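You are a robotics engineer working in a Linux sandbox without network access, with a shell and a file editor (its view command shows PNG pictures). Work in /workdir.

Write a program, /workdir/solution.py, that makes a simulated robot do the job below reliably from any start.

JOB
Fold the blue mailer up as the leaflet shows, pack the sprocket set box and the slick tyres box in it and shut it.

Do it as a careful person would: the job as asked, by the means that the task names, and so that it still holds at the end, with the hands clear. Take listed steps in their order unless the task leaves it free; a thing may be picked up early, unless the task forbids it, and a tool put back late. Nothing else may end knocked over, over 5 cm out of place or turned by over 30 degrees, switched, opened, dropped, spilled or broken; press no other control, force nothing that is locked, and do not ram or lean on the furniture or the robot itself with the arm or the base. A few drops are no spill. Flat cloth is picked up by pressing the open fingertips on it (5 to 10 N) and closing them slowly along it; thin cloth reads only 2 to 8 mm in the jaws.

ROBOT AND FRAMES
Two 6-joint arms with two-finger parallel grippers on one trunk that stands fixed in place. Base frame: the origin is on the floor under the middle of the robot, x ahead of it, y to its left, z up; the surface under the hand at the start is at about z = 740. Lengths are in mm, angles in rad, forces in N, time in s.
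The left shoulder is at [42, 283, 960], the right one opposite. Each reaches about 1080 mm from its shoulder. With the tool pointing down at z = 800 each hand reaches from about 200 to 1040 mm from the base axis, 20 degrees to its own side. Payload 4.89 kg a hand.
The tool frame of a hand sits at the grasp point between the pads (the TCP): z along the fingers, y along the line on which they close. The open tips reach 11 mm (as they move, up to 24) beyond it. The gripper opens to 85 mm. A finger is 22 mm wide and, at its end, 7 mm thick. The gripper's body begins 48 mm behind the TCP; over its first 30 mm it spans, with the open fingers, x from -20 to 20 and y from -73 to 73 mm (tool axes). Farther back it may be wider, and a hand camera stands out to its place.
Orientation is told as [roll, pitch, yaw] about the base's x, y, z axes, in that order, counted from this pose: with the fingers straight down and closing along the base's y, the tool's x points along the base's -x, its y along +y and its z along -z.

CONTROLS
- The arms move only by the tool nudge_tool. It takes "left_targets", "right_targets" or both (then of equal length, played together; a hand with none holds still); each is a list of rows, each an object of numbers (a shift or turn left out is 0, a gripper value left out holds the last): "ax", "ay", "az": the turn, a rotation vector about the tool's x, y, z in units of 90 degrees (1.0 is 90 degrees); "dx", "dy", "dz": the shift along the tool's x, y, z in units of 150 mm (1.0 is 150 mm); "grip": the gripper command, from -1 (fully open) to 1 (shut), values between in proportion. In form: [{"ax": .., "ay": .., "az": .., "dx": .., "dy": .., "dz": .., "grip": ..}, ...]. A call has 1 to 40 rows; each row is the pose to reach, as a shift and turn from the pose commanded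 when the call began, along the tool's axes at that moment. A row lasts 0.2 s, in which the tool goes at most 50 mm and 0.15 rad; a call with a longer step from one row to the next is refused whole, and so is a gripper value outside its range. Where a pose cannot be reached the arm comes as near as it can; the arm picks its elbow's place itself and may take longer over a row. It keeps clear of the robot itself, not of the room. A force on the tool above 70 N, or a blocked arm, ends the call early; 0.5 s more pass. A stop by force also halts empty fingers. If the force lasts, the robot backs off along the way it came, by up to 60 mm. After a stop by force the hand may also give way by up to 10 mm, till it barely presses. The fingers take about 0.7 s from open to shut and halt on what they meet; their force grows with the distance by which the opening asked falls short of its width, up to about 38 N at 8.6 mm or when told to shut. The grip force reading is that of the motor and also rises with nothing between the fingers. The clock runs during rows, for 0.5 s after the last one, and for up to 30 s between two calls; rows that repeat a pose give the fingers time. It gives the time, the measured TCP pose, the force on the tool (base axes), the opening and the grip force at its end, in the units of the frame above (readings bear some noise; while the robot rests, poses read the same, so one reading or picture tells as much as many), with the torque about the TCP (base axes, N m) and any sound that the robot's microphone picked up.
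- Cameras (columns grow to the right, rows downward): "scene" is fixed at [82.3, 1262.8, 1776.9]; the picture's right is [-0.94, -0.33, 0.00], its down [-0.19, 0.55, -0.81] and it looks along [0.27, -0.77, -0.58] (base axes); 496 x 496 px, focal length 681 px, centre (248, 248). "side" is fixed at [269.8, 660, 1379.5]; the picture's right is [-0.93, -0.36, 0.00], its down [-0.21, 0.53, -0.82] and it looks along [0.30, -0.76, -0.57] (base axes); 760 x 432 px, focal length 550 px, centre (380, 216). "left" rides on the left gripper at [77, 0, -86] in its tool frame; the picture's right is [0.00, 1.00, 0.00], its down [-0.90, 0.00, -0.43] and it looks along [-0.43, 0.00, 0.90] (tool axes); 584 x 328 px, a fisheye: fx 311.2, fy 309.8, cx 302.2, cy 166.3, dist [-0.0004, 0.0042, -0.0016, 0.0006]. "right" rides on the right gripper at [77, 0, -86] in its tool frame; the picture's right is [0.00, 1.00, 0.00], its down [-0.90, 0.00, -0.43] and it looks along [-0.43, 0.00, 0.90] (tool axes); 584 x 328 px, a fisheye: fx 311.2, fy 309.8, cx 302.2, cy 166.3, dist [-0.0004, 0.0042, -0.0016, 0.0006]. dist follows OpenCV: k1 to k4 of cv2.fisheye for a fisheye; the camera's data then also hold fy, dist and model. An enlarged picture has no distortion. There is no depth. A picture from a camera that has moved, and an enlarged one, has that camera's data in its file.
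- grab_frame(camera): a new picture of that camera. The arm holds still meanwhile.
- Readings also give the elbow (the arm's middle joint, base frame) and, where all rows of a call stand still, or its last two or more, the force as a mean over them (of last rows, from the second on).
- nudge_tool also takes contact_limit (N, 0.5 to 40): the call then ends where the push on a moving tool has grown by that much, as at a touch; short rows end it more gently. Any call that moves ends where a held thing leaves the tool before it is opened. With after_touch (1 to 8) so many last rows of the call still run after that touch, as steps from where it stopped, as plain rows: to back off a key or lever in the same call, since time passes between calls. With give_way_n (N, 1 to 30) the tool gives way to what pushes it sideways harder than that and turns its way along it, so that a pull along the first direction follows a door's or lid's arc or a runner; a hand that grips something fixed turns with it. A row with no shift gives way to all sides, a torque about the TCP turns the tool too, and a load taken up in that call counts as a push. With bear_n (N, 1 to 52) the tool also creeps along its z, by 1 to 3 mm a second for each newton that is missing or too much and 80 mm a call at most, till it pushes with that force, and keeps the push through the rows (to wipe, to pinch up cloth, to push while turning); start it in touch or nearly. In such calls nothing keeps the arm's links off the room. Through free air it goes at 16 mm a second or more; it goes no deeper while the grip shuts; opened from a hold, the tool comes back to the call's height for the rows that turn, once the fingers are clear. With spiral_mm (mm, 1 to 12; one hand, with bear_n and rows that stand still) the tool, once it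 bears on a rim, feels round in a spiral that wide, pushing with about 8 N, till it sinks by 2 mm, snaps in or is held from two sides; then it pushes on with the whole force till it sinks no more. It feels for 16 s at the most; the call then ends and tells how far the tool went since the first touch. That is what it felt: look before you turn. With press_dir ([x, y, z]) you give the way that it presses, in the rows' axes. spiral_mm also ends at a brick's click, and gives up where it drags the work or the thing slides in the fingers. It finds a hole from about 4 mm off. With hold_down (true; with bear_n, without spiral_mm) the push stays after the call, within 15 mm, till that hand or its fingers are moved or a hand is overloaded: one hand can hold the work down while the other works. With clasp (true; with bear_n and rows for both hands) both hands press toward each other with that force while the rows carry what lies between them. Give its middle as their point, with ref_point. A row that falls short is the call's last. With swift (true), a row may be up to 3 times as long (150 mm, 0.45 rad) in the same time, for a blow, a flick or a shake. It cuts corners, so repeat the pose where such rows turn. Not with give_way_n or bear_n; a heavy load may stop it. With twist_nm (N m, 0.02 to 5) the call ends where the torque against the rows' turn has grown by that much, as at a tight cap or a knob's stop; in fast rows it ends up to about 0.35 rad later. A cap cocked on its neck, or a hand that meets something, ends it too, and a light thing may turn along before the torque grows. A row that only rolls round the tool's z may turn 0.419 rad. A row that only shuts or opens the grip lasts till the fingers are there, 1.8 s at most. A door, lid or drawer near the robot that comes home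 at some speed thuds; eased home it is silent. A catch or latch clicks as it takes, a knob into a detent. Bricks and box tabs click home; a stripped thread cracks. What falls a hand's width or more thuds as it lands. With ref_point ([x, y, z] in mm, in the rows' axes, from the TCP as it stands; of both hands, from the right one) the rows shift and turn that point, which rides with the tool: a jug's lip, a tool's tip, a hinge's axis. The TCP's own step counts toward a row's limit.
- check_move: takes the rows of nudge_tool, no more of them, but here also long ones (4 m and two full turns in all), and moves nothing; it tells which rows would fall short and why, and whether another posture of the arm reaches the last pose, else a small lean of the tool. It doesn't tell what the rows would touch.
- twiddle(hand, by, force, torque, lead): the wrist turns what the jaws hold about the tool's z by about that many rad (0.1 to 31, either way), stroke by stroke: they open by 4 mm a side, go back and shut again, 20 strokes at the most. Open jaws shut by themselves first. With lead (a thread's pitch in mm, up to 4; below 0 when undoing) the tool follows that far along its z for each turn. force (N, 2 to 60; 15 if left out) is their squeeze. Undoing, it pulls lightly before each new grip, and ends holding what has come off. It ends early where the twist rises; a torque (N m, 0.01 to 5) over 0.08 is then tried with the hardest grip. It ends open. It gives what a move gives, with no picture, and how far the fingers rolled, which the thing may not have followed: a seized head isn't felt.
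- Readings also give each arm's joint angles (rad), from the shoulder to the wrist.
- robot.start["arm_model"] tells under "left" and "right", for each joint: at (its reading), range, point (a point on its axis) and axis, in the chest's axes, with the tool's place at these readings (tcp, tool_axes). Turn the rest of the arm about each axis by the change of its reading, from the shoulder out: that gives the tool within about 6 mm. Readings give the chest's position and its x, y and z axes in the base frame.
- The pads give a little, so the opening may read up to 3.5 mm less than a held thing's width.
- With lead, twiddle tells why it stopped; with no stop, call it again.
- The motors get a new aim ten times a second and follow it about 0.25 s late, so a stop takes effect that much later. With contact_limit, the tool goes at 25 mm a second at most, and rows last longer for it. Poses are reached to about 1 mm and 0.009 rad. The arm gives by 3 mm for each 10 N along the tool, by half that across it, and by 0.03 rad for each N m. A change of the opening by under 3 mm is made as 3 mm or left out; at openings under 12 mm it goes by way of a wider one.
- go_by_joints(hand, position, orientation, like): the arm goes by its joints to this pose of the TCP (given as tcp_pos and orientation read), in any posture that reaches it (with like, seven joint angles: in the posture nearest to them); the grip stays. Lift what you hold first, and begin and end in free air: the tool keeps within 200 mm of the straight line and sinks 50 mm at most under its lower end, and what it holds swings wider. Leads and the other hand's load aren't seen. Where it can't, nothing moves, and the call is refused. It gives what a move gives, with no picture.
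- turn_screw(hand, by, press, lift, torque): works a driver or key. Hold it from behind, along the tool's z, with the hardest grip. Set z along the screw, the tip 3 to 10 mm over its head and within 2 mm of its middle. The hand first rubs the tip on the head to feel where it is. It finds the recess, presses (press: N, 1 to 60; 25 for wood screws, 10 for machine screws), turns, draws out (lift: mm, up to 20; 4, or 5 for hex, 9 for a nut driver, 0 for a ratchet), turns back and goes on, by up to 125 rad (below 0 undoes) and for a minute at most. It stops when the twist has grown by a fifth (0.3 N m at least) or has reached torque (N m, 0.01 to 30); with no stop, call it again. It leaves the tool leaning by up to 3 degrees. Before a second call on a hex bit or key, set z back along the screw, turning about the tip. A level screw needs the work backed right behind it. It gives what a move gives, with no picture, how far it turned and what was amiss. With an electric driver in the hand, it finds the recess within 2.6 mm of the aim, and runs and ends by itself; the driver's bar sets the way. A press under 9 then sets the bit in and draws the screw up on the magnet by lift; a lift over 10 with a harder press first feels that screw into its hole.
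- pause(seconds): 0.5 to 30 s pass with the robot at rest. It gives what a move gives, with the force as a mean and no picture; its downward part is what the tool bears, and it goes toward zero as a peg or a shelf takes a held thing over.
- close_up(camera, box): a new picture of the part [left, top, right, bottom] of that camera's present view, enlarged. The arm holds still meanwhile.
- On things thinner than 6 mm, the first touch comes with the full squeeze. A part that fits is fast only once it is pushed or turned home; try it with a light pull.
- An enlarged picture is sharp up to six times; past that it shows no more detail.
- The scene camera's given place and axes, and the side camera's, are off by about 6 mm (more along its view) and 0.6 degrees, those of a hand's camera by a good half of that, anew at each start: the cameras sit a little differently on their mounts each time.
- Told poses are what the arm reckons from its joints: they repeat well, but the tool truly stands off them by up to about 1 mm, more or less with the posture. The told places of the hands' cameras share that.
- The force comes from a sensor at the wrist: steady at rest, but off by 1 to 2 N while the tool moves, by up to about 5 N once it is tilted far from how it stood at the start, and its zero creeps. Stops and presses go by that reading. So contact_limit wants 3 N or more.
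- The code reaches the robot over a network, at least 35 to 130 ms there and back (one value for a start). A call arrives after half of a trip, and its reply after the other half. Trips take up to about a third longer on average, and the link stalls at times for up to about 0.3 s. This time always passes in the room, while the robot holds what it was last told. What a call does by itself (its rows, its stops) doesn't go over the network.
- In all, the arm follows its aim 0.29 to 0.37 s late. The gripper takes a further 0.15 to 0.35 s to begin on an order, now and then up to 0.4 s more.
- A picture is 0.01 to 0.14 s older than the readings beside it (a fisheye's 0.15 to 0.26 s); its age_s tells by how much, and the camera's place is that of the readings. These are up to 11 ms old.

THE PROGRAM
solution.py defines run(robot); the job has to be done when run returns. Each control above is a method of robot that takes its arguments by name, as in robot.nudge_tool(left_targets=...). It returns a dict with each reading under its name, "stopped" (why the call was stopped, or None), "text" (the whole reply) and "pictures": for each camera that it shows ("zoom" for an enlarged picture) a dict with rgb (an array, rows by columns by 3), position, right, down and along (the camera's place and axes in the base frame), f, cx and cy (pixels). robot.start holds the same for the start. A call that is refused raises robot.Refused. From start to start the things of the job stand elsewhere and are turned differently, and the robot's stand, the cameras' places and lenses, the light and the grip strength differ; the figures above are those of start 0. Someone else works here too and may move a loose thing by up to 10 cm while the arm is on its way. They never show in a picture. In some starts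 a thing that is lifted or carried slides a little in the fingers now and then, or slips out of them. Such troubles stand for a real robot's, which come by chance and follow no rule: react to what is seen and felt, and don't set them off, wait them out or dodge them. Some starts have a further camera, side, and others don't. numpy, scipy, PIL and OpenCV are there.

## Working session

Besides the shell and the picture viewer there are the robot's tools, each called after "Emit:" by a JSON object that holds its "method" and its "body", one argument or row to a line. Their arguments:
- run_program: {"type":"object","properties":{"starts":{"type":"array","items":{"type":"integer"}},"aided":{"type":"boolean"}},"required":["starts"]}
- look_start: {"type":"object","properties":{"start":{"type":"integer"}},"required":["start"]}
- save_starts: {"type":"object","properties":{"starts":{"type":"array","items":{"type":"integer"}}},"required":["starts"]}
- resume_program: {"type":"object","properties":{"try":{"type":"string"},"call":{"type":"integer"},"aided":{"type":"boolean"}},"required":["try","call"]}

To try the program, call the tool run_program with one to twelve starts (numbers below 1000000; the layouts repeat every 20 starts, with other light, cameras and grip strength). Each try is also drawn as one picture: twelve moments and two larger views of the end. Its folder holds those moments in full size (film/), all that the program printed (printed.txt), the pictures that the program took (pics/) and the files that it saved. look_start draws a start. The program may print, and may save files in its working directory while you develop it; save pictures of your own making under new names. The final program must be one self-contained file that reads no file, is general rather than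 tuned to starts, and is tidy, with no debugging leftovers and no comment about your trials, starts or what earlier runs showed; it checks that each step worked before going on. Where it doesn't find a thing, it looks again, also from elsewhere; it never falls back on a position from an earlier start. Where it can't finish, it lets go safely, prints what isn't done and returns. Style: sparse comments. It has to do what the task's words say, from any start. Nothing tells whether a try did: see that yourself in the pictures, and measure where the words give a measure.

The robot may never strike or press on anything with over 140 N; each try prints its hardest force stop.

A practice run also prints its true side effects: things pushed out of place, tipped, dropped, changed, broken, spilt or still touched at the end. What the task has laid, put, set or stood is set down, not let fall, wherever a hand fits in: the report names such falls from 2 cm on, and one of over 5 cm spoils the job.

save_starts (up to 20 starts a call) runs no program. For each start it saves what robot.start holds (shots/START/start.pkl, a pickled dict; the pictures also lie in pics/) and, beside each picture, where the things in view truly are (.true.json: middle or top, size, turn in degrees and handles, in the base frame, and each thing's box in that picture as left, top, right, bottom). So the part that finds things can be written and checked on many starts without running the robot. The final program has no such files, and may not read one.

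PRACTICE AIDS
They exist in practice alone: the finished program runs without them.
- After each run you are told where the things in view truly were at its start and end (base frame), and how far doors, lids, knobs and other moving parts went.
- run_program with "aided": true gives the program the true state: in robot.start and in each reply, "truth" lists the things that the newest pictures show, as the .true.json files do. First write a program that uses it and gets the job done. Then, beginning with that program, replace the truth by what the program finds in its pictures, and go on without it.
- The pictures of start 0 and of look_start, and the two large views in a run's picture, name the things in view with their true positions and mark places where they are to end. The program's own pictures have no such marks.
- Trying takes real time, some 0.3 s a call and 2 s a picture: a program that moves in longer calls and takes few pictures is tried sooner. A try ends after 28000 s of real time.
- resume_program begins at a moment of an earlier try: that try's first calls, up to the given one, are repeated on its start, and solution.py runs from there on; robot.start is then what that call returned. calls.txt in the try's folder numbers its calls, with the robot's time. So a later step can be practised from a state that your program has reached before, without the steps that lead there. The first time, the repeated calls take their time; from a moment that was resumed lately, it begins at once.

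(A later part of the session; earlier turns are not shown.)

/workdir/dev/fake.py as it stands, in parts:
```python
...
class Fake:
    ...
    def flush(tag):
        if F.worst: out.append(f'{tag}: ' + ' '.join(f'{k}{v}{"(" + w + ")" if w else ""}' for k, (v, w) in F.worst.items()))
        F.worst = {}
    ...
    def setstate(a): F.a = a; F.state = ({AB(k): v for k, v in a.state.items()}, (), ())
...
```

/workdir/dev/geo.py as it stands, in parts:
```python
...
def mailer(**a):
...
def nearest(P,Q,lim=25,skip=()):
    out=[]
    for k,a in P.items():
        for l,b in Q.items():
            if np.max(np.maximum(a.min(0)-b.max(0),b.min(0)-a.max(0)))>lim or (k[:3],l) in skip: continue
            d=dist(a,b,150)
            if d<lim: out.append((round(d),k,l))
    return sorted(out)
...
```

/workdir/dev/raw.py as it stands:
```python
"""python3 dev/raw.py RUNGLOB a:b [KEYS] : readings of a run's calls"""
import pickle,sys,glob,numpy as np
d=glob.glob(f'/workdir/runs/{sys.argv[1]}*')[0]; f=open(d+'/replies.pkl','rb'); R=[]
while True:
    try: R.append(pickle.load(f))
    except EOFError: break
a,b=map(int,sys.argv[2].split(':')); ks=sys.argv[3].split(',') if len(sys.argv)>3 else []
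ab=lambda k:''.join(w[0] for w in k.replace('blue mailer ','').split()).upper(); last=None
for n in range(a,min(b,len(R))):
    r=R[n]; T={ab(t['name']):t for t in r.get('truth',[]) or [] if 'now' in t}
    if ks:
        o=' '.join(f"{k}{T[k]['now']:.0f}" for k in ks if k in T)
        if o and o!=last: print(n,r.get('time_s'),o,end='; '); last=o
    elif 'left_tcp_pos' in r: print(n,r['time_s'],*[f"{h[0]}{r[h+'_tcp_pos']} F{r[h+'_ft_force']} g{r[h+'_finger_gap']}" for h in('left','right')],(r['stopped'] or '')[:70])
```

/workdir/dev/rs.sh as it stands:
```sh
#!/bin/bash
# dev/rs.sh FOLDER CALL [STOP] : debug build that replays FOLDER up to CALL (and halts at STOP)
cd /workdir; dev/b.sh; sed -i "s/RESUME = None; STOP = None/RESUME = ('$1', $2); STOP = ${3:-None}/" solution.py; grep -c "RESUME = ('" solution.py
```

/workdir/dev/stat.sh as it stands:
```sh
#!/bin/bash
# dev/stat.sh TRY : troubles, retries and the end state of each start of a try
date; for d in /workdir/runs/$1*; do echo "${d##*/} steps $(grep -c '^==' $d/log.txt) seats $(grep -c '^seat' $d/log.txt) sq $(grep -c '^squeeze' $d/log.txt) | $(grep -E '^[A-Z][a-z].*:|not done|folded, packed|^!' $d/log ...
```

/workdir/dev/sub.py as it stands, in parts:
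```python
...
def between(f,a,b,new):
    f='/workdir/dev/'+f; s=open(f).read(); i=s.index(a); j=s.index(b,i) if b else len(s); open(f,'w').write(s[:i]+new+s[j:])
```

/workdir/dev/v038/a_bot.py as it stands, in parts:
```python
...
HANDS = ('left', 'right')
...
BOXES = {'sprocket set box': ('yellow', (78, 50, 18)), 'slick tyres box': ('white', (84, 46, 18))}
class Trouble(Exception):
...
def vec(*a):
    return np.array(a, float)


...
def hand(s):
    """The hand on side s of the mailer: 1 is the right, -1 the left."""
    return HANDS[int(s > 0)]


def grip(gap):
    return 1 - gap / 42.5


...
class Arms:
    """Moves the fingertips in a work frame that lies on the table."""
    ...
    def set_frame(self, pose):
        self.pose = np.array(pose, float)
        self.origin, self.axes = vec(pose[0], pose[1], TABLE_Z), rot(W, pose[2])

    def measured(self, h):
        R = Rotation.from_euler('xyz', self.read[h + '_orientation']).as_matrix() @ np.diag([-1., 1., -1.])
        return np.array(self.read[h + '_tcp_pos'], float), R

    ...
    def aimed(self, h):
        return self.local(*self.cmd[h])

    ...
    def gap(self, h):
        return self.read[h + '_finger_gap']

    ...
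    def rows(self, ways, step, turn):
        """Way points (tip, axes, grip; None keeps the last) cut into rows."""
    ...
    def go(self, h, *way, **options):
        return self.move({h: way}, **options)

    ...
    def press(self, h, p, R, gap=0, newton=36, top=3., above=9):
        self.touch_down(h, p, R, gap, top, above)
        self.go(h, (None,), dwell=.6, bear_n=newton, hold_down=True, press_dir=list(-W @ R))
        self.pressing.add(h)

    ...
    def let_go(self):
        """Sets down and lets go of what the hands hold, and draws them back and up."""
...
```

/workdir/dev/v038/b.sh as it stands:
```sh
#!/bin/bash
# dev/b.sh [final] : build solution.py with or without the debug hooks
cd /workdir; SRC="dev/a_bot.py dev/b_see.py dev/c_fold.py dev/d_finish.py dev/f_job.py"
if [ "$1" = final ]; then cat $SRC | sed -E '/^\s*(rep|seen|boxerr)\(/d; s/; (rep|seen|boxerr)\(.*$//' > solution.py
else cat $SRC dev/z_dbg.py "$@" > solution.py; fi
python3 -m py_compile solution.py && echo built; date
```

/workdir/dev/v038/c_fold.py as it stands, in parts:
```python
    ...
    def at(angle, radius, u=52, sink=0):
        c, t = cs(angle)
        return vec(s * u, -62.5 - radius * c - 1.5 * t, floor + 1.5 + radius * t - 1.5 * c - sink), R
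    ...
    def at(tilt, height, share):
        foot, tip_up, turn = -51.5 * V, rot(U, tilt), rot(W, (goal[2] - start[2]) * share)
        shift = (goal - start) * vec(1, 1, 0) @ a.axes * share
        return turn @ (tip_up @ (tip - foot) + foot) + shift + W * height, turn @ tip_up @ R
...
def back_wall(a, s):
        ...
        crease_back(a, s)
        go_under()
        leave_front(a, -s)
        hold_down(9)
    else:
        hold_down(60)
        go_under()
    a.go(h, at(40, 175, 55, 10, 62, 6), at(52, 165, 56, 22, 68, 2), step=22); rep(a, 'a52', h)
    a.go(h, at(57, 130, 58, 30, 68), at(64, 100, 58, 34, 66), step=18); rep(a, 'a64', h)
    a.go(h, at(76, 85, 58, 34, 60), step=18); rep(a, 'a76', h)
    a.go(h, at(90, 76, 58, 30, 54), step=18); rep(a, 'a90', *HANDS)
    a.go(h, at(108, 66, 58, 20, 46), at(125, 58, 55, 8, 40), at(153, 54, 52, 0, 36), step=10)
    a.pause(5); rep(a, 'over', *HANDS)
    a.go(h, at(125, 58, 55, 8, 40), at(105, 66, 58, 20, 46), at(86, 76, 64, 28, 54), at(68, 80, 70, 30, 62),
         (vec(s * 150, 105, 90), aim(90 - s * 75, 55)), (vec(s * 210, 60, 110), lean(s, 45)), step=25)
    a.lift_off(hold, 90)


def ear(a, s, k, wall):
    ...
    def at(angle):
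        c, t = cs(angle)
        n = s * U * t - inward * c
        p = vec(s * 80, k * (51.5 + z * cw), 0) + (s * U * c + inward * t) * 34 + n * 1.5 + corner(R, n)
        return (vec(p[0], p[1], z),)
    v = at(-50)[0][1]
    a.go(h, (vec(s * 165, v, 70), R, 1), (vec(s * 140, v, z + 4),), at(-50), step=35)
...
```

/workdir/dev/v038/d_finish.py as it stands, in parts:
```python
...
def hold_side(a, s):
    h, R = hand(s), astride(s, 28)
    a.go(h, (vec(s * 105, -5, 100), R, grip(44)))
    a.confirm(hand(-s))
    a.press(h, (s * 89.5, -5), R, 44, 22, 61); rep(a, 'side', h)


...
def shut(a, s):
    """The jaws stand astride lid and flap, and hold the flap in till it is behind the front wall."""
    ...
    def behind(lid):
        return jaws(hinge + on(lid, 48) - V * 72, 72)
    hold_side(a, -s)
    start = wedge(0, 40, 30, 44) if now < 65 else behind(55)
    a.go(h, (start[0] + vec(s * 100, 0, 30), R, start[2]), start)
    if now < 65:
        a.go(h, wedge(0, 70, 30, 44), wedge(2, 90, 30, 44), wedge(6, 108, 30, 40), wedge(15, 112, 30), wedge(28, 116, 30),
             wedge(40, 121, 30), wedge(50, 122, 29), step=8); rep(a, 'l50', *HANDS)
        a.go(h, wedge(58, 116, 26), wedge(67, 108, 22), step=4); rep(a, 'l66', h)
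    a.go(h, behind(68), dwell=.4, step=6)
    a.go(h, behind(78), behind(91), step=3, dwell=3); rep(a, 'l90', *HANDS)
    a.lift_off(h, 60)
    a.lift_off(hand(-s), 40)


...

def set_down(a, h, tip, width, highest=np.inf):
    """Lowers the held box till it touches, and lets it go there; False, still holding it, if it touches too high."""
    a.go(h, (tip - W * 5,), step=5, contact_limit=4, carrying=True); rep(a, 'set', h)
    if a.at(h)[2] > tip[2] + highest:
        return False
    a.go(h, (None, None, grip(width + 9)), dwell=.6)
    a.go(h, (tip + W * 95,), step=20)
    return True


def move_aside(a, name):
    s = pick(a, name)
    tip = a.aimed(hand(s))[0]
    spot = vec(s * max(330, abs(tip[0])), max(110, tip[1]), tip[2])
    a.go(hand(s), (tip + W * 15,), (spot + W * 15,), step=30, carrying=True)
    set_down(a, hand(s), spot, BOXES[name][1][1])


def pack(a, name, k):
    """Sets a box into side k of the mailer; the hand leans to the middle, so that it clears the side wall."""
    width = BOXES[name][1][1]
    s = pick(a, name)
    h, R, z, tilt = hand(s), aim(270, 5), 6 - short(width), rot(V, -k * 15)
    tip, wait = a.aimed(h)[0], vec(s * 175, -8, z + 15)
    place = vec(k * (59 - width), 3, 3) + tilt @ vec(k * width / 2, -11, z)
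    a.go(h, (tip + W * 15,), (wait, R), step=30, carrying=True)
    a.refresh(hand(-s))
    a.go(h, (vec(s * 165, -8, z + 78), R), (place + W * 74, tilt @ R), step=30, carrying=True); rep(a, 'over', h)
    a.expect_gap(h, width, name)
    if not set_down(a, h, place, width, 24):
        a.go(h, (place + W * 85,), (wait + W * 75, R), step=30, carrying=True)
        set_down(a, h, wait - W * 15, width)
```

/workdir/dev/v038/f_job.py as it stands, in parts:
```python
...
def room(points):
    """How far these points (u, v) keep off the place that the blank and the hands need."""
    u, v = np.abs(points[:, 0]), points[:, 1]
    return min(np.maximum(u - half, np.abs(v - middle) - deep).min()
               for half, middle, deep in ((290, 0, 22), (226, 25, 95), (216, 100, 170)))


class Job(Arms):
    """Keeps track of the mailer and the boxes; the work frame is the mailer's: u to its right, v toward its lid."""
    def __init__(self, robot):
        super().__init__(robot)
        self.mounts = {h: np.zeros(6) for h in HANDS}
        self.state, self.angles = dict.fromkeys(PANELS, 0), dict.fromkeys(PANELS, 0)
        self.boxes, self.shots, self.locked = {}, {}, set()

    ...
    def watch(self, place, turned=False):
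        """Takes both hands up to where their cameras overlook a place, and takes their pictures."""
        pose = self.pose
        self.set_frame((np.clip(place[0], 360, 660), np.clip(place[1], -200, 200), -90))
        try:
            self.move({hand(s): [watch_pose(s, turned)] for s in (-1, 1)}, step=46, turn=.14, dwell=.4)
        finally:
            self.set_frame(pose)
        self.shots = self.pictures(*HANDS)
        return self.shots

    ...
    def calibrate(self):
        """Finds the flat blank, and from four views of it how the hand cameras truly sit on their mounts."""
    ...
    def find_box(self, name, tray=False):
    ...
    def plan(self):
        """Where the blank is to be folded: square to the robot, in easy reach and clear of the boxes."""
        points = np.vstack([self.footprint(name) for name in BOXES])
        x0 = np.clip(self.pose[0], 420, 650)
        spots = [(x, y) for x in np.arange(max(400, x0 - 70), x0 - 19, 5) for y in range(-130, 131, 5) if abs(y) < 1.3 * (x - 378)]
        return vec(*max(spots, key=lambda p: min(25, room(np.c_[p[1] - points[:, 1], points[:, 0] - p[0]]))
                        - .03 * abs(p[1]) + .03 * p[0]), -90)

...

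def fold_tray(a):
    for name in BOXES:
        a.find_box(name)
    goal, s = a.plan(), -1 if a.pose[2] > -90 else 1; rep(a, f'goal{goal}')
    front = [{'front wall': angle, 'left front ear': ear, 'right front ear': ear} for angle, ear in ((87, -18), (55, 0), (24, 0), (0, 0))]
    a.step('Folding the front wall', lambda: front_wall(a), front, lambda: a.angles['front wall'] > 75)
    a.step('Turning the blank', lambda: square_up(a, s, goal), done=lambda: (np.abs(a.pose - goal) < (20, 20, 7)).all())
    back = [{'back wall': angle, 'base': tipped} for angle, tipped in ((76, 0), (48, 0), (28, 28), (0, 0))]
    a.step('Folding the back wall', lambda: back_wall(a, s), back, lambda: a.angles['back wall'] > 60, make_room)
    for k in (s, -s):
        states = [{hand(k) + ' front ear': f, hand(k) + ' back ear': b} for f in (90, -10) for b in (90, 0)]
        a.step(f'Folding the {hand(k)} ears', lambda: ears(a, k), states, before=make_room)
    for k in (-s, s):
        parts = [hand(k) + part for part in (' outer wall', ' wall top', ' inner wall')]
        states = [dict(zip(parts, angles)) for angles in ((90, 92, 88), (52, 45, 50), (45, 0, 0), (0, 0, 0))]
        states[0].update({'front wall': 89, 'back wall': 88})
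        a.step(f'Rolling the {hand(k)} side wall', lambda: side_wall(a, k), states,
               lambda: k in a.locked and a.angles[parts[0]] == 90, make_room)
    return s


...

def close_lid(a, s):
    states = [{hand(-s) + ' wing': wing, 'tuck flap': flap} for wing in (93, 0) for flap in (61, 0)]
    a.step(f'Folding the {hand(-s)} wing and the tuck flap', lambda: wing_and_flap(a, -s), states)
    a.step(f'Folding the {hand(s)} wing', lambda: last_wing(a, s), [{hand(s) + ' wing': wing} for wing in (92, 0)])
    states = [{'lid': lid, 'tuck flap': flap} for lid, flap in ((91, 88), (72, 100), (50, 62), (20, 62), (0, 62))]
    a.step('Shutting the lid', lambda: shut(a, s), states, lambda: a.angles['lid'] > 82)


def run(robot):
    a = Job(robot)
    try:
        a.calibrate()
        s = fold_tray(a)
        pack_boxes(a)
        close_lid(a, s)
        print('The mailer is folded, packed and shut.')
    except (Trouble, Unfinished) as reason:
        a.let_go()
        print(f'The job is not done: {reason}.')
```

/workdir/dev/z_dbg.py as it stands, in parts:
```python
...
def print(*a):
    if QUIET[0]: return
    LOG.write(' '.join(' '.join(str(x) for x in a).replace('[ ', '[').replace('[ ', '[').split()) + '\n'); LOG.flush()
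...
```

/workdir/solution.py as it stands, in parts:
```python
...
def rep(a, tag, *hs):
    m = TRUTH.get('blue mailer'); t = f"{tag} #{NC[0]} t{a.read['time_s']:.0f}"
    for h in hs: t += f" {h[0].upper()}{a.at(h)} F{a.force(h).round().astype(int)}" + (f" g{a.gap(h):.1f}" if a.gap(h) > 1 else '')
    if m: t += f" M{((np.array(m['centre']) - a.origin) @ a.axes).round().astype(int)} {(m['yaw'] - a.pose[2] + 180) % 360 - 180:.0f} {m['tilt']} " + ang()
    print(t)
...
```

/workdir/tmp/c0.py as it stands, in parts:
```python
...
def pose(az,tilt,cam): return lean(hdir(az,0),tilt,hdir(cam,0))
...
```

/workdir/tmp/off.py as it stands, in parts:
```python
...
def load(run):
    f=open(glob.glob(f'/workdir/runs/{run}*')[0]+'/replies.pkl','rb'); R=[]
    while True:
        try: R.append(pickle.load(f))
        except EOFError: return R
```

```bash
cd /workdir && cat dev/fake.py | cut -c1-260
```

```text
"""python3 dev/fake.py starts... : kinematic dry run of solution.py; prints worst margins between rep() calls"""
import sys, json, glob, pickle, builtins, os
sys.path.insert(0, '/workdir/dev')
from geo import *
from multiprocessing import Pool
def truth(i):
    T = {}
    for f in glob.glob(f'/workdir/shots/{i}/pics/*.true.json'):
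        d = json.load(open(f)); d = d if isinstance(d, list) else d.get('things', d)
        for t in d: T[t['name']] = t
    return T
D = np.diag([-1., 1., -1.])
class Fake:
    Refused = RuntimeError
    def __init__(s, i):
        s.start = pickle.load(open(f'/workdir/shots/{i}/start.pkl', 'rb')); s.T = truth(i); s.start['truth'] = [s.T[k] for k in ('blue mailer', 'sprocket set box', 'slick tyres box')]
        s.AM = s.start['arm_model']; s.q = {h: np.array(s.AM[h]['at'], float) for h in ('left', 'right')}; s.t = 0
        s.pose = {h: (np.array(s.start[h + '_tcp_pos'], float), Rot.from_euler('xyz', s.start[h + '_orientation']).as_matrix() @ D) for h in s.q}
        s.g = {h: -1. for h in s.q}; s.worst = {}; s.state = None; s.a = None; s.n = 0
        c = s.T['blue mailer']['centre']
        s.env = {'table': box((c[0] + 300, 0, 730), (500, 900, 10)), 'leaf': np.array([(c[0] + 275 + v, c[1] + u, 740 + z) for u in (-330, 330) for v, z in ((0, 0), (140, 265), (193, 0))]), 'pole': cyl((0, 0, 700), (0, 0, 1500), 30)}
        for k in ('sprocket set box', 'slick tyres box'): s.env[k[:5]] = box(s.T[k]['centre'], np.array(s.T[k]['size']) / 2, rt((0, 0, 1), s.T[k]['yaw']))
    def note(s, k, v, what=''):
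        if k not in s.worst or v < s.worst[k][0]: s.worst[k] = (v, what)
    def parts(s, h):
        p, R = s.pose[h]; P = {k: v @ R.T + p for k, v in hand((1 - s.g[h]) * 42.5).items()}; P.update(links(s.AM[h], s.q[h])); return P
    def check(s, hs):
        P = {h: s.parts(h) for h in s.q}
        for d, k, l in nearest(P['left'], P['right'], 30)[:1]: s.note('LR', d, f'{k}/{l}')
        for h in hs:
            E = s.env
            for d, k, l in nearest({k: v for k, v in P[h].items() if k[:3] != 'pad'}, {'table': E['table']}, 6)[:1]: s.note(h[0] + 'T', d, k)
            for d, k, l in nearest(P[h], {k: v for k, v in E.items() if k != 'table'}, 15)[:1]: s.note(h[0] + 'E', d, f'{k}/{l}')
            if s.state is not None:
                M = {k: v @ s.a.axes.T + s.a.origin for k, v in mailer(**s.state[0]).items() if k not in s.state[1]}
                for d, k, l in nearest({k: v for k, v in P[h].items()}, M, 9, skip=[('pad', x) for x in s.state[2]])[:1]: s.note(h[0] + 'M', d, f'{k}/{l}')
    def reply(s, stop=None):
        r = {'stopped': stop, 'text': 'click', 'time_s': s.t, 'truth': []}
        for h, (p, R) in s.pose.items():
            r.update({h + '_tcp_pos': p.copy(), h + '_orientation': Rot.from_matrix(R @ D).as_euler('xyz'), h + '_ft_force': [0, 0, 0], h + '_torque': [0, 0, 0], h + '_finger_gap': max((1 - s.g[h]) * 42.5, 0), h + '_finger_force': 0})
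        return r
    def pause(s, seconds): s.t += seconds; return s.reply()
    def nudge_tool(s, left_targets=None, right_targets=None, **o):
        rows = {h: r for h, r in (('left', left_targets), ('right', right_targets)) if r}; p0 = dict(s.pose); n = len(list(rows.values())[0]); stop = None
        assert 1 <= n <= 40 and all(len(r) == n for r in rows.values())
        if o.get('contact_limit', 9) < 5 and n > 2: n -= 2; stop = 'as much as was asked'
        s.n += 1
        if o.get('bear_n') == 13:
            for h in rows: p0[h] = p0[h][0] + p0[h][1] @ np.array(o['press_dir']) * 9, p0[h][1]
        for k in range(n):
            moved = []
            for h, r in rows.items():
                r = r[k]; p, R = p0[h]; p = p + R @ A(r['dx'], r['dy'], r['dz']) * 150; R = R @ Rot.from_rotvec(A(r['ax'], r['ay'], r['az']) * np.pi / 2).as_matrix()
                dp, dr = np.linalg.norm(p - s.pose[h][0]), Rot.from_matrix(R.T @ s.pose[h][1]).magnitude()
                if dp > 50 or dr > .15: s.note('ROW', -dp, f'{dr:.2f}')
                if dp + dr > 1e-3 or s.g[h] != r['grip']: moved.append(h)
                q, e = ik(s.AM[h], p, R, s.q[h]); s.q[h] = q; s.pose[h] = p, R; s.g[h] = r['grip']
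                rg = np.array(s.AM[h]['range']); mg = np.minimum(q - rg[:, 0], rg[:, 1] - q); mg[2] = 9
                if mg.min() < .25: s.note(h[0] + 'J', round(mg.min(), 2), f'q{mg.argmin()}')
                if e > 1: s.note(h[0] + 'IK', -round(e))
                if abs(np.sin(q[5])) < .3: s.note(h[0] + 'S', round(abs(np.sin(q[5])), 2))
                if q[3] < .45: s.note(h[0] + 'el', round(q[3], 2))
            s.t += .2
            if moved: s.check(moved)
        s.t += .7
        return s.reply(stop)
AB = lambda k: ''.join(w[0] for w in k.replace(' wing', ' lid wing').split()).upper()
def one(i):
    os.chdir('/workdir/tmp'); F = Fake(i); G = {}; exec(open('/workdir/solution.py').read(), G); out = []
    def flush(tag):
        if F.worst: out.append(f'{tag}: ' + ' '.join(f'{k}{v}{"(" + w + ")" if w else ""}' for k, (v, w) in F.worst.items()))
        F.worst = {}
    def rep(a, tag, *h):
        F.a = a
        if tag.startswith('goal'): out.append(tag)
        flush(tag.split('-')[0][:14] if tag.startswith('touch') else tag[:14])
        if not tag.startswith(('==', 'set')): F.state = None
    def setstate(a): F.a = a; F.state = ({AB(k): v for k, v in a.state.items()}, (), ())
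    J = G['Job']; m = F.T['blue mailer']
    def locate(a, states):
        a.state.update(states[0]); a.angles = dict(a.state); setstate(a); a.watch(a.pose); flush('watch'); return 0
    def calibrate(a):
        a.set_frame((520, 0, -90)); a.watch(a.pose); a.adopt((*m['centre'][:2], m['yaw'])); a.watch(a.pose); a.watch(a.pose, True); flush('calib')
        for k in G['BOXES']: a.boxes[k] = A(*F.T[k]['centre'][:2], F.T[k]['yaw'])
    def confirm(a, *h): flush('confirm'); F.state = None
    sd = G['set_down']
    def set_down(a, h, tip, width, *more):
        k = [k for k, v in G['BOXES'].items() if v[1][1] == width][0]; R = a.aimed(h)[1]; al = -R[:, 0] * A(1, 1, 0)
        c = a.origin + a.axes @ (tip + al * 11); a.boxes[k] = A(c[0], c[1], a.pose[2] + np.degrees(np.arctan2(al[1], al[0])))
        setstate(a); r = sd(a, h, tip, width, *more); F.state = None; flush('released'); return r
    pk = G['pick']
    def pick(a, name):
        F.env.pop(name[:5], None); return pk(a, name)
    J.locate, J.calibrate, J.confirm, J.refresh = locate, calibrate, confirm, confirm
    J.find_box = J.sight_box = J.expect_gap = J.views = J.pictures = lambda *a, **k: None
    G.update(rep=rep, boxerr=lambda *a: None, print=lambda *a: out.append(' '.join(map(str, a))), fit_box=lambda v, n, p, *a: (.9, p), set_down=set_down, pick=pick)
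    G['_run'](F)
    return f'== {i} t{F.t:.0f} n{F.n} ' + '; '.join(out)
if __name__ == '__main__':
    with Pool(min(os.cpu_count(), len(sys.argv) - 1)) as p:
        for o in p.imap(one, [int(x) for x in sys.argv[1:]]): print(o, flush=True)
```

```bash
cd /workdir && grep -n -A22 '^def hand' dev/geo.py | cut -c1-200; grep -n -A8 '^def nearest' dev/geo.py | cut -c1-200; cat > tmp/wingclr.py <<'E'
import sys; sys.path.insert(0,'/workdir/dev')
import geo, numpy as np
G={}; exec(''.join(open('/workdir/dev/'+f).read() for f in ('a_bot.py','b_see.py','c_fold.py')),G); G['rep']=lambda *a:None
class A(G['Arms']):
    def __init__(s,bw): s.cmd={h:(np.array([200.,0,110+740+24]),G['lean'](1,20)) for h in G['HANDS']}; s.grip={h:1 for h in G['HANDS']}; s.set_frame((0,0,0)); s.log=[]
    def move(s,ways,step=40,turn=.13,**o):
        for h,r in s.rows(ways,4,turn).items():
            s.log+=r; tip,R,g=r[-1]; s.cmd[h]=(tip-R[:,2]*24+s.origin,R)
for bw in (64,68,72,76,80,86):
    a=A(bw); G['ear'](a,1,1,bw); M=geo.mailer(BW=bw,L=2,FW=88); out=[]
    for n,(tip,R,g) in enumerate(a.log):
        P={k:v@R.T+tip-R[:,2]*24 for k,v in geo.hand(0).items()}
        x=geo.nearest(P,{k:v for k,v in M.items() if k in('RLW','L')},25)[:1]
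        if x: out.append((x[0],tip.round()))
    d=np.array([o[0][0] for o in out]); loc=[i for i in range(len(d)) if d[i]<=d[max(0,i-4):i+5].min()]
    print(bw,*[f'{out[i][0]}@{out[i][1]}' for i in loc if i-1 not in loc])
E
python3 tmp/wingclr.py
```

```text
12:def hand(gap):
13-    """convex parts in the tool frame"""
14-    y=gap/2-5.65; z=np.sqrt(57.5**2-y*y); J=A(13.2+y,-77.5+z); tip=z-33.1; K=J+A(18,-6.5)
15-    t=0.8*(85.3-gap)/85.3; D=A(30.6+31.5*np.cos(t)+3.76*np.sin(t),-83.5+31.5*np.sin(t)-3.76*np.cos(t))
16-    P={}
17-    for s,n in((1,'+'),(-1,'-')):
18-        m=A(1,s,1)
19-        P['pad'+n]=slab([(gap/2,tip),(gap/2+7.3,tip),(gap/2,tip-37.5),(gap/2+7.3,tip-37.5)],11)*m
20-        P['fol'+n]=np.vstack([slab([J,K],13.5,5.5),slab([(gap/2+7.3,tip-30),(gap/2+3,tip-37)],9)])*m
21-        P['spr'+n]=slab([J,(13.2,-77.5)],19.5,5.5)*m
22-        P['cou'+n]=slab([K,D],13,6)*m
23-        P['drv'+n]=slab([D,(30.6,-83.5)],12,7)*m
24-    P['palm']=np.vstack([box((0,0,-77),(20,38,8)),cyl((0,0,-90),(0,0,-94),37)])
25-    P['body']=cyl((0,0,-92),(0,0,-142),38)
26-    P['ft']=cyl((0,0,-142),(0,0,-190),39)
27-    P['cam']=box((82,0,-97),(12,12,12),rt((0,1,0),-25.5))
28-    P['stalk']=cyl((35,0,-119),(75,0,-100),6)
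29-    P['plug']=box((-45,0,-103),(8,14,15))
30-    return P
31-def arm(model,q):
32-    """joint points and tool pose for joint angles q (7)"""
33-    pts=np.array(model['point'],float); ax=np.array(model['axis'],float); tcp=np.array(model['tcp'],float); T=np.array(model['tool_axes'],float).T
34-    for i in range(7):
82:def nearest(P,Q,lim=25,skip=()):
83-    out=[]
84-    for k,a in P.items():
85-        for l,b in Q.items():
86-            if np.max(np.maximum(a.min(0)-b.max(0),b.min(0)-a.max(0)))>lim or (k[:3],l) in skip: continue
87-            d=dist(a,b,150)
88-            if d<lim: out.append((round(d),k,l))
89-    return sorted(out)
90-def draw(parts,az,el,c=(0,0,80),s=1.4,size=560):
64 (0, 'cou+', 'RLW')@[100.  96.  21.] (5, 'plug', 'RLW')@[45. 38. 21.]
68 (0, 'cou+', 'RLW')@[96. 95. 21.] (3, 'plug', 'RLW')@[46. 36. 21.]
72 (0, 'cou+', 'RLW')@[96. 95. 21.] (6, 'plug', 'RLW')@[48. 35. 21.]
76 (2, 'cou+', 'RLW')@[96. 94. 21.] (19, 'cou+', 'RLW')@[116.  55.  21.] (8, 'plug', 'RLW')@[49. 33. 21.]
80 (6, 'cou+', 'RLW')@[101.  87.  21.] (16, 'cou+', 'RLW')@[112.  47.  21.] (6, 'palm', 'RLW')@[51. 31. 21.] (19, 'cou+', 'RLW')@[95. 34. 21.]
86 (12, 'cou+', 'RLW')@[104.  82.  21.] (9, 'cou+', 'RLW')@[104.  37.  21.] (0, 'palm', 'RLW')@[53. 29. 21.] (11, 'cou+', 'RLW')@[95. 32. 21.]
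```

```bash
cd /workdir && cat dev/sub.py && python3 - <<'E'
exec(open('dev/sub.py').read())
def sub(f,a,b):
    s=open(f).read(); assert s.count(a)==1,(a,s.count(a)); open(f,'w').write(s.replace(a,b))
sub('dev/c_fold.py',"""        return (vec(p[0], p[1], z),)
    v = at(-50)""","""        clear_of_wing = k > 0 > angle
        return (vec(s * 117 if clear_of_wing else p[0], p[1], z),)
    v = at(-50)""")
sub('dev/d_finish.py',"a.press(h, (s * 89.5, -5), R, 44, 22, 61)","a.press(h, (s * 89, -5), R, 44, 22, 57, 13)")
sub('dev/d_finish.py',"""    a.go(h, behind(78), behind(91), step=3, dwell=3); rep(a, 'l90', *HANDS)
""","""    a.go(h, behind(78), behind(91), step=3); rep(a, 'l90', *HANDS)
    a.go(h, (None,), dwell=3, bear_n=11, press_dir=list(-W @ R)); rep(a, 'home', *HANDS)
""")
sub('dev/d_finish.py','''def set_down(a, h, tip, width, highest=np.inf):
    """Lowers the held box till it touches, and lets it go there; False, still holding it, if it touches too high."""
    a.go(h, (tip - W * 5,), step=5, contact_limit=4, carrying=True); rep(a, 'set', h)
    if a.at(h)[2] > tip[2] + highest:
        return False
    a.go(h, (None, None, grip(width + 9)), dwell=.6)
    a.go(h, (tip + W * 95,), step=20)
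    return True
''','''def lower(a, h, tip):
    """Lowers the held box till it touches; gives how far above the tip's place that is."""
    a.go(h, (tip - W * 5,), step=5, contact_limit=4, carrying=True); rep(a, 'set', h)
    return a.at(h)[2] - tip[2]


def release(a, h, width):
    a.go(h, (None, None, grip(width + 9)), dwell=.6)
    a.go(h, (a.aimed(h)[0] + W * 95,), step=20)
''')
sub('dev/d_finish.py',"""    set_down(a, hand(s), spot, BOXES[name][1][1])
""","""    lower(a, hand(s), spot)
    release(a, hand(s), BOXES[name][1][1])
""")
sub('dev/d_finish.py',"""    if not set_down(a, h, place, width, 24):
        a.go(h, (place + W * 85,), (wait + W * 75, R), step=30, carrying=True)
        set_down(a, h, wait - W * 15, width)
""","""    if lower(a, h, place) < 24:
        tip = a.at(h) + W * 1.5
        a.go(h, (tip,), (tip + V * 8,), step=4, carrying=True); rep(a, 'slid', h)
    else:
        a.go(h, (place + W * 85,), (wait + W * 75, R), step=30, carrying=True)
        lower(a, h, wait - W * 15)
    release(a, h, width)
""")
sub('dev/d_finish.py','''    """Sets a box into side k of the mailer; the hand leans to the middle, so that it clears the side wall."""''','''    """Sets a box into side k of the mailer, back against the wall so that the tuck flap has room."""''')
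E
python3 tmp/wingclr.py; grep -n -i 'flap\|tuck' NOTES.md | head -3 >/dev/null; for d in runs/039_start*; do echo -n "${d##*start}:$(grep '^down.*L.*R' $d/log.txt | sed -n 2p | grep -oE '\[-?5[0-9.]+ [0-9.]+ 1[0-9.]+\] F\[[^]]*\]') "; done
```

```text
def sub(f,a,b):
    f='/workdir/dev/'+f; s=open(f).read(); assert s.count(a)==1,(f,a,s.count(a)); open(f,'w').write(s.replace(a,b))
def between(f,a,b,new):
    f='/workdir/dev/'+f; s=open(f).read(); i=s.index(a); j=s.index(b,i) if b else len(s); open(f,'w').write(s[:i]+new+s[j:])
64 (17, 'cou+', 'RLW')@[117.  96.  21.] (5, 'plug', 'RLW')@[45. 38. 21.]
68 (18, 'cou+', 'RLW')@[117.  95.  21.] (3, 'plug', 'RLW')@[46. 36. 21.]
72 (18, 'cou+', 'RLW')@[117.  95.  21.] (19, 'cou+', 'RLW')@[118.  67.  21.] (6, 'plug', 'RLW')@[48. 35. 21.]
76 (19, 'cou+', 'RLW')@[117.  94.  21.] (19, 'cou+', 'RLW')@[117.  62.  21.] (8, 'plug', 'RLW')@[49. 33. 21.]
80 (19, 'cou+', 'RLW')@[117.  85.  21.] (16, 'cou+', 'RLW')@[112.  47.  21.] (6, 'palm', 'RLW')@[51. 31. 21.] (19, 'cou+', 'RLW')@[95. 34. 21.]
86 (18, 'cou+', 'RLW')@[116.  65.  21.] (9, 'cou+', 'RLW')@[104.  37.  21.] (0, 'palm', 'RLW')@[53. 29. 21.] (11, 'cou+', 'RLW')@[95. 32. 21.]
100:[54.4 59.3 119.2] F[-1 2 4] 121:[55.2 60. 119.4] F[3 2 4] 142:[-55.6 59.6 119.3] F[0 2 5] 163:[-55.4 59. 120.1] F[-1 2 6] 184:[54.7 58.9 119.4] F[-1 0 5] 205:[53.8 60.2 122.5] F[0 1 7] 226:[-54.4 59.6 118.1] F[-2 0 2] 247:[55.7 58.1 116.7] F[2 1 4] 268:[-55. 59.8 119.2] F[2 0 4] 289:[-54.8 59.9 119.6] F[0 4 12] 310:[54.8 59.2 118.5] F[0 1 6] 331:[-55. 60.1 119.4] F[0 1 9] 
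```

```bash
cd /workdir && python3 dev/raw.py 039_start247 153:162 | cut -c1-220; echo; python3 dev/raw.py 039_start100 145:153 | cut -c1-220; grep -E '^(down.*L.*R|a92|tip )' runs/038_start4[56]/log.txt | cut -d: -f2 | cut -c1-200
```

```text
153 335.3 l[505.8, 284.3, 1019.9] F[-0.1, 2.5, -0.9] g84.0 r[509.7, -6.8, 874.0] F[0.0, -1.7, 0.4] g84.8 
154 337.6 l[505.8, 284.3, 1019.9] F[0.1, 2.2, -1.0] g84.0 r[509.5, -6.4, 872.9] F[-0.3, -1.9, -0.6] g15.6 
155 340.1 l[505.8, 284.3, 1019.9] F[0.0, 2.3, -1.0] g84.0 r[509.5, -6.4, 872.9] F[-0.5, -1.8, -0.6] g2.8 
156 341.0 l[505.8, 284.3, 1019.9] F[-0.1, 2.0, -0.9] g84.0 r[509.7, -6.4, 872.8] F[-0.4, -1.3, 4.6] g2.8 
157 344.2 l[460.2, 337.5, 823.9] F[-0.1, 3.8, -0.1] g0.0 r[509.1, -27.2, 892.0] F[-0.9, -0.6, -1.1] g2.8 
158 346.1 l[458.7, 283.8, 768.0] F[-0.3, 4.1, 0.0] g0.0 r[509.1, -27.2, 892.0] F[-1.1, -1.1, -1.5] g2.8 
159 348.0 l[458.6, 284.1, 768.0] F[0.2, 4.3, -0.3] g0.0 r[512.5, -6.8, 872.0] F[0.7, -1.9, 3.6] g3.2 
160 352.7 l[455.6, 159.7, 872.6] F[0.5, 1.2, 0.0] g0.0 r[512.6, -6.9, 871.9] F[-0.6, -1.7, 3.6] g3.2 
161 354.6 l[455.4, 187.4, 870.7] F[0.5, 0.0, 0.2] g60.0 r[512.6, -6.9, 871.9] F[-0.1, -1.7, 3.2] g3.2 

145 323.7 l[458.8, 201.0, 1019.9] F[0.9, 0.5, 0.3] g85.1 r[464.4, -87.9, 874.8] F[1.2, 1.5, -1.8] g16.5 
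146 326.2 l[458.8, 201.0, 1019.9] F[0.8, 0.2, 0.2] g85.1 r[464.4, -87.9, 874.8] F[0.9, 1.6, -1.8] g2.9 
147 327.1 l[458.7, 201.0, 1019.9] F[1.1, 0.4, 0.1] g85.1 r[464.7, -88.0, 874.8] F[0.8, 1.7, 4.2] g2.9 
148 330.5 l[409.8, 254.8, 823.9] F[2.3, 1.2, 0.2] g0.0 r[464.4, -107.7, 893.3] F[1.3, 1.6, -3.2] g2.9 
149 332.4 l[409.8, 200.9, 767.9] F[2.0, 1.5, -0.3] g0.0 r[464.4, -107.8, 893.2] F[1.1, 1.5, -3.4] g2.9 
150 334.3 l[409.9, 201.3, 767.8] F[2.0, 1.7, -0.5] g0.0 r[468.1, -87.4, 874.5] F[2.4, 0.8, 3.9] g3.3 
151 339.1 l[407.5, 77.6, 872.3] F[0.6, 1.1, 0.1] g0.0 r[467.7, -87.5, 874.5] F[1.1, 1.2, 5.0] g3.3 
152 341.0 l[407.7, 105.1, 871.2] F[-0.5, -0.4, 0.8] g60.1 r[467.9, -87.5, 874.5] F[1.3, 0.7, 4.4] g3.3 
tip #121 t267 R[71.9 57.8 143.8] F[1 2 0] g2.8 M[2 -1 27] -0 9 BW82 ROW2
down #123 t271 L[-195.9 -0.3 13.7] F[-1 0 0] R[54.5 60.8 122.2] F[3 3 8] g2.8 M[1 -2 2] -0 0 BW86 L-1 LOW11 LWT6 LIW5
a92 #124 t276 L[-88.2 -0.6 108.4] F[0 0 0] R[54.4 60.3 122.2] F[1 3 8] g3.1 M[2 -2 2] -0 0 LOW89
tip #148 t325 L[-74.1 57.5 140.4] F[0 0 0] g2.8 M[-4 1 32] 0 8
down #150 t328 L[-55.2 59.9 118.9] F[1 1 5] g2.8 R[196.5 -0.1 13.6] F[1 2 0] M[-1 0 2] -1 1 L-4 ROW11 RWT6 RIW5
a92 #151 t333 L[-55.3 59.4 118.9] F[1 0 6] g3.1 R[88.4 0.1 108.4] F[1 0 -1] M[-1 0 2] -1 1 RBE89 ROW89
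tip #118 t265 R[72.4 57.6 143.6] F[0 -3 -2] g2.9 M[5 -1 26] -0 9 BW82 ROW2
down #120 t269 L[-196.1 -0.4 14.2] F[0 -2 -3] R[53.9 60. 122.7] F[0 -1 7] g2.9 M[3 -3 2] -0 0 BW86 L-2 LOW11 LWT6 LIW5 ROW1
a92 #121 t274 L[-88.1 -0.4 109.3] F[-1 0 0] R[53.9 59.9 122.7] F[-1 -1 6] g2.9 M[3 -3 1] 1 0 LOW88
tip #145 t322 L[-73.8 56. 141. ] F[1 -2 -3] g2.9 M[-3 -1 32] -0 8
down #147 t326 L[-55.1 59.4 118.9] F[0 -1 2] g2.9 R[195.9 0. 14. ] F[0 -2 -2] M[0 -2 3] -0 1 ROW11 RWT6 RIW5
a92 #148 t331 L[-55. 58.9 119. ] F[0 -1 2] g2.9 R[88.4 -0. 108.7] F[1 0 0] M[0 -2 3] -0 1 L-4 ROW90
```

```bash
cd /workdir && cat > tmp/wz.py <<'E'
import pickle,sys,glob,numpy as np
for d in sorted(glob.glob(f'/workdir/runs/{sys.argv[1]}*')):
    f=open(d+'/replies.pkl','rb'); R=[]
    while True:
        try: R.append(pickle.load(f))
        except EOFError: break
    o=[]
    for n,r in enumerate(R[:-2]):
        if 'left_tcp_pos' in r and r['left_finger_gap']>80 and r['right_finger_gap']>80 and abs(r['left_tcp_pos'][2]-1020)<9 and abs(r['right_tcp_pos'][2]-1020)<9 and 'left' in R[n+1]['pictures'] and 'right' in R[n+2]['pictures']:
            o.append(f"{r['left_tcp_pos'][2]-1020:.0f}/{r['right_tcp_pos'][2]-1020:.0f}")
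    print(d[-8:],*o)
E
python3 tmp/wz.py 039
```

```text
start100 -0/-0 0/-1 -2/-1 -0/-0 -0/-0 0/-1 0/0 -0/-3 -2/-0 0/-0 0/0 0/-0 0/0 0/0
start121 -0/0 -5/0 -1/-1 0/-0 0/-0 0/-0 0/-2 -2/-0 -1/0 -0/-0 -0/-0 -0/-0 -0/-0
start142 -0/-0 -0/-0 -2/-2 -0/0 0/0 -1/-0 -0/0 -3/0 -0/-2 -0/-0 -0/0 -0/0 -1/-0 -0/-0
start163 -0/-0 -0/-0 -0/-0 -0/-1 -0/0 -1/-0 -0/-0 -2/-0 -0/-2 -1/0 -1/0 0/1 -0/-0 -0/-0
start184 0/0 -2/-0 -0/-0 0/-0 0/0 -1/-0 -1/-3 -2/-0 -2/-1 -2/0 -0/0 -0/-1 0/-2 -0/0 -0/0
start205 0/0 -0/0 -0/-5 0/0 0/0 -1/0 1/1 -0/-0 0/-0 0/0 0/-0
start226 0/0 -0/-0 1/-3 -1/-0 -0/0 0/0 -0/-0 -2/-1 -0/-1 1/-0 -0/0 -0/1 0/0 -0/0
start247 0/-0 -0/-0 -1/-3 -0/-0 -0/0 -0/-0 -0/-0 -0/-3 -2/-1 -1/-0 -0/0 -0/-0 0/0 -0/0
start268 0/0 -0/0 1/-2 0/-0 0/1 1/0 0/-0 -3/-0 -0/-2 0/0 0/-1 -0/-1 0/-0 -0/-0
start289 1/-0 0/0 2/2 -1/-0 0/-0 -1/-0 -0/-1 -2/-1 -0/-2 -1/-0 -1/0 -0/-0 -0/-0 0/-0 -0/-0
start310 -1/0 -0/-0 -5/1 -0/-0 0/0 0/0 -1/-0 -1/-3 -3/-0 -1/0 0/-1 -0/-1 0/-1 -0/0 -0/-0
start331 0/0 -0/-0 -1/-2 -0/-0 -0/-0 -1/0 -0/-0 -2/-0 -0/-3 -0/-0 -0/-0 -0/0 -0/-0 0/0
```

```bash
cd /workdir && python3 - <<'E'
exec(open('dev/sub.py').read())
sub('f_job.py',"""            self.set_frame(pose)
        self.shots""","""            self.set_frame(pose)
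        self.cmd = {h: (self.measured(h)[0], self.cmd[h][1]) for h in HANDS}
        self.shots""")
s=open('dev/fake.py').read()
a=s.index("    sd = G['set_down']"); b=s.index("    pk = G['pick']")
s=s[:a]+'''    sd = G['release']
    def release(a, h, width):
        k = [k for k, v in G['BOXES'].items() if v[1][1] == width][0]; tip, R = a.aimed(h); al = -R[:, 0] * A(1, 1, 0)
        c = a.origin + a.axes @ (tip + al * 11); a.boxes[k] = A(c[0], c[1], a.pose[2] + np.degrees(np.arctan2(al[1], al[0])))
        setstate(a); sd(a, h, width); F.state = None; flush('released')
'''+s[b:]
s=s.replace('set_down=set_down','release=release')
open('dev/fake.py','w').write(s)
E
dev/b.sh && python3 dev/fake.py 0 5 13 | cut -c1-1500
```

```text
built
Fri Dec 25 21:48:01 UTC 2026
== 0 t489 n202 goal[405. -20. -90.]; ear: lJ0.23(q3); ear: rJ0.17(q3); ear: rE14(cou-/slick); released: lM7(pad-/RIW); released: rM7(pad+/LIW); The mailer is folded, packed and shut.
== 5 t490 n202 goal[514.   0. -90.]; released: lM7(pad-/RIW); released: rM7(pad+/LIW); The mailer is folded, packed and shut.
== 13 t489 n202 goal[430. -15. -90.]; ear: rJ0.24(q3); released: lM7(pad-/RIW); released: rM7(pad+/LIW); The mailer is folded, packed and shut.
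```

```bash
cd /workdir && python3 - <<'E'
exec(open('dev/sub.py').read())
sub('c_fold.py',"""    a.go(h, at(57, 130, 58, 30, 68), at(64, 100, 58, 34, 66), step=18); rep(a, 'a64', h)
    a.go(h, at(76, 85, 58, 34, 60), step=18); rep(a, 'a76', h)
    a.go(h, at(90, 76, 58, 30, 54), step=18); rep(a, 'a90', *HANDS)
""","""    a.go(h, at(57, 130, 58, 30, 68), at(64, 100, 58, 34, 66), step=18); rep(a, 'a64', h)
    a.go(h, at(76, 85, 58, 34, 60), at(90, 76, 58, 30, 54), step=18); rep(a, 'a90', *HANDS)
""")
sub('f_job.py',"self.boxes, self.shots, self.locked = {}, {}, set()","self.boxes, self.shots, self.locked, self.side = {}, {}, set(), 1")
sub('f_job.py',"""def fold_tray(a):
    for name in BOXES:
        a.find_box(name)
    goal, s = a.plan(), -1 if a.pose[2] > -90 else 1; rep(a, f'goal{goal}')
""","""def fold_tray(a):
    a.calibrate()
    for name in BOXES:
        a.find_box(name)
    a.side = s = -1 if a.pose[2] > -90 else 1
    goal = a.plan(); rep(a, f'goal{goal}')
""")
sub('f_job.py',"""make_room)
    return s
""","""make_room)
""")
sub('f_job.py',"""def close_lid(a, s):
""","""def close_lid(a):
    s = a.side
""")
between('f_job.py','def run(robot):',None,'''def run(robot):
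    a = Job(robot)
    stages = [('folding the mailer', fold_tray), ('packing the boxes', pack_boxes), ('shutting the mailer', close_lid)]
    try:
        while stages:
            stages[0][1](a)
            stages.pop(0)
        print('The mailer is folded, packed and shut.')
    except (Trouble, Unfinished) as reason:
        a.let_go()
        print(f"Stopped: {reason}. Not done: {', '.join(what for what, _ in stages)}.")
''')
E
sed -i 's/not done|folded/Not done|folded/' dev/stat.sh
cat > dev/y_inj.py <<'E'


PLANS = %s
INJ = {}; CNT = {}
def slip(a):
    for h in HANDS:
        if a.gap(h) > 1.5 and a.grip[h] > grip(a.gap(h) - 1.5):
            g = a.grip[h]
            try: _move(a, {h: [(None, None, grip(min(85, a.gap(h) + 26)))]}, dwell=1.4)
            except Trouble: pass
            if a.gap(h) > 60: _move(a, {h: [(None, None, g)]}, dwell=1)
            a.grip[h] = min(a.grip[h], grip(a.gap(h)))
def fire(a, tag):
    CNT[tag] = CNT.get(tag, 0) + 1; what = INJ.get(f'{tag}:{CNT[tag]}')
    if what is None: return
    print('INJECT', tag, what)
    if what == 'slip': slip(a)
    if isinstance(what, tuple): a.set_frame(a.pose + what); return
    raise Trouble('injected')
_rep = rep
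def rep(a, tag, *hs): _rep(a, tag, *hs); fire(a, tag)
_move = Arms.move
def move(a, ways, **o):
    if o.get('carrying'):
        CNT['carry'] = CNT.get('carry', 0) + 1
        if f"carry:{CNT['carry']}" in INJ:
            _move(a, {h: w[:(len(w) + 1) // 2] for h, w in ways.items()}, **o); print('INJECT carry slip'); slip(a); raise Trouble('injected')
    return _move(a, ways, **o)
Arms.move = move
_confirm = Job.confirm
def confirm(a, *h): _confirm(a, *h); fire(a, 'confirm')
Job.confirm = confirm
_room = room
def room(p):
    if 'room' in INJ and CNT.get('pinch', 0) == 1 and np.abs(p[:, 0]).mean() < 400 and p[:, 1].mean() < 100 and CNT.get('set', 0) < 2: return -20
    return _room(p)
_run2 = run
def run(robot):
    INJ.update(PLANS.get(round(robot.start['left_tcp_pos'][0] + robot.start['right_tcp_pos'][1], 1), {})); print('PLAN', INJ)
    _run2(robot)
E
cat > dev/inj.py <<'E'
"""python3 dev/inj.py "{start: {tag:n : action}}" : debug build with injected faults (starts 0..19)"""
import sys,pickle,os
P={}
for i,p in eval(sys.argv[1]).items():
    s=pickle.load(open(f'/workdir/shots/{i}/start.pkl','rb')); P[round(float(s['left_tcp_pos'][0]+s['right_tcp_pos'][1]),1)]=p
open('/workdir/tmp/inj.py','w').write(open('/workdir/dev/y_inj.py').read().replace('%s',repr(P),1)); print(len(P)); os.system('/workdir/dev/b.sh tmp/inj.py')
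E
python3 dev/inj.py "{1:{'a48:1':'x','a92:1':'x','l50:1':'x'}, 2:{'carry:1':'slip','r90:1':'x','flap:1':'x'}, 3:{'tipped:1':'slip','g14:2':'x','l66:1':'x'}, 4:{'a64:1':'x','tip:1':'slip','carry:13':'slip','wing:1':'x'}, 6:{'room':1,'ear:1':'x','tip:2':'slip'}, 7:{'confirm:1':(40,-50,0),'confirm:4':(-30,40,0),'confirm:9':(50,20,0)}, 8:{'confirm:2':(-40,-50,0),'confirm:5':(30,40,0),'confirm:9':(-50,20,0),'confirm:12':(20,50,0)}}"
```

```text
built
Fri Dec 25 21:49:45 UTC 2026
7
```

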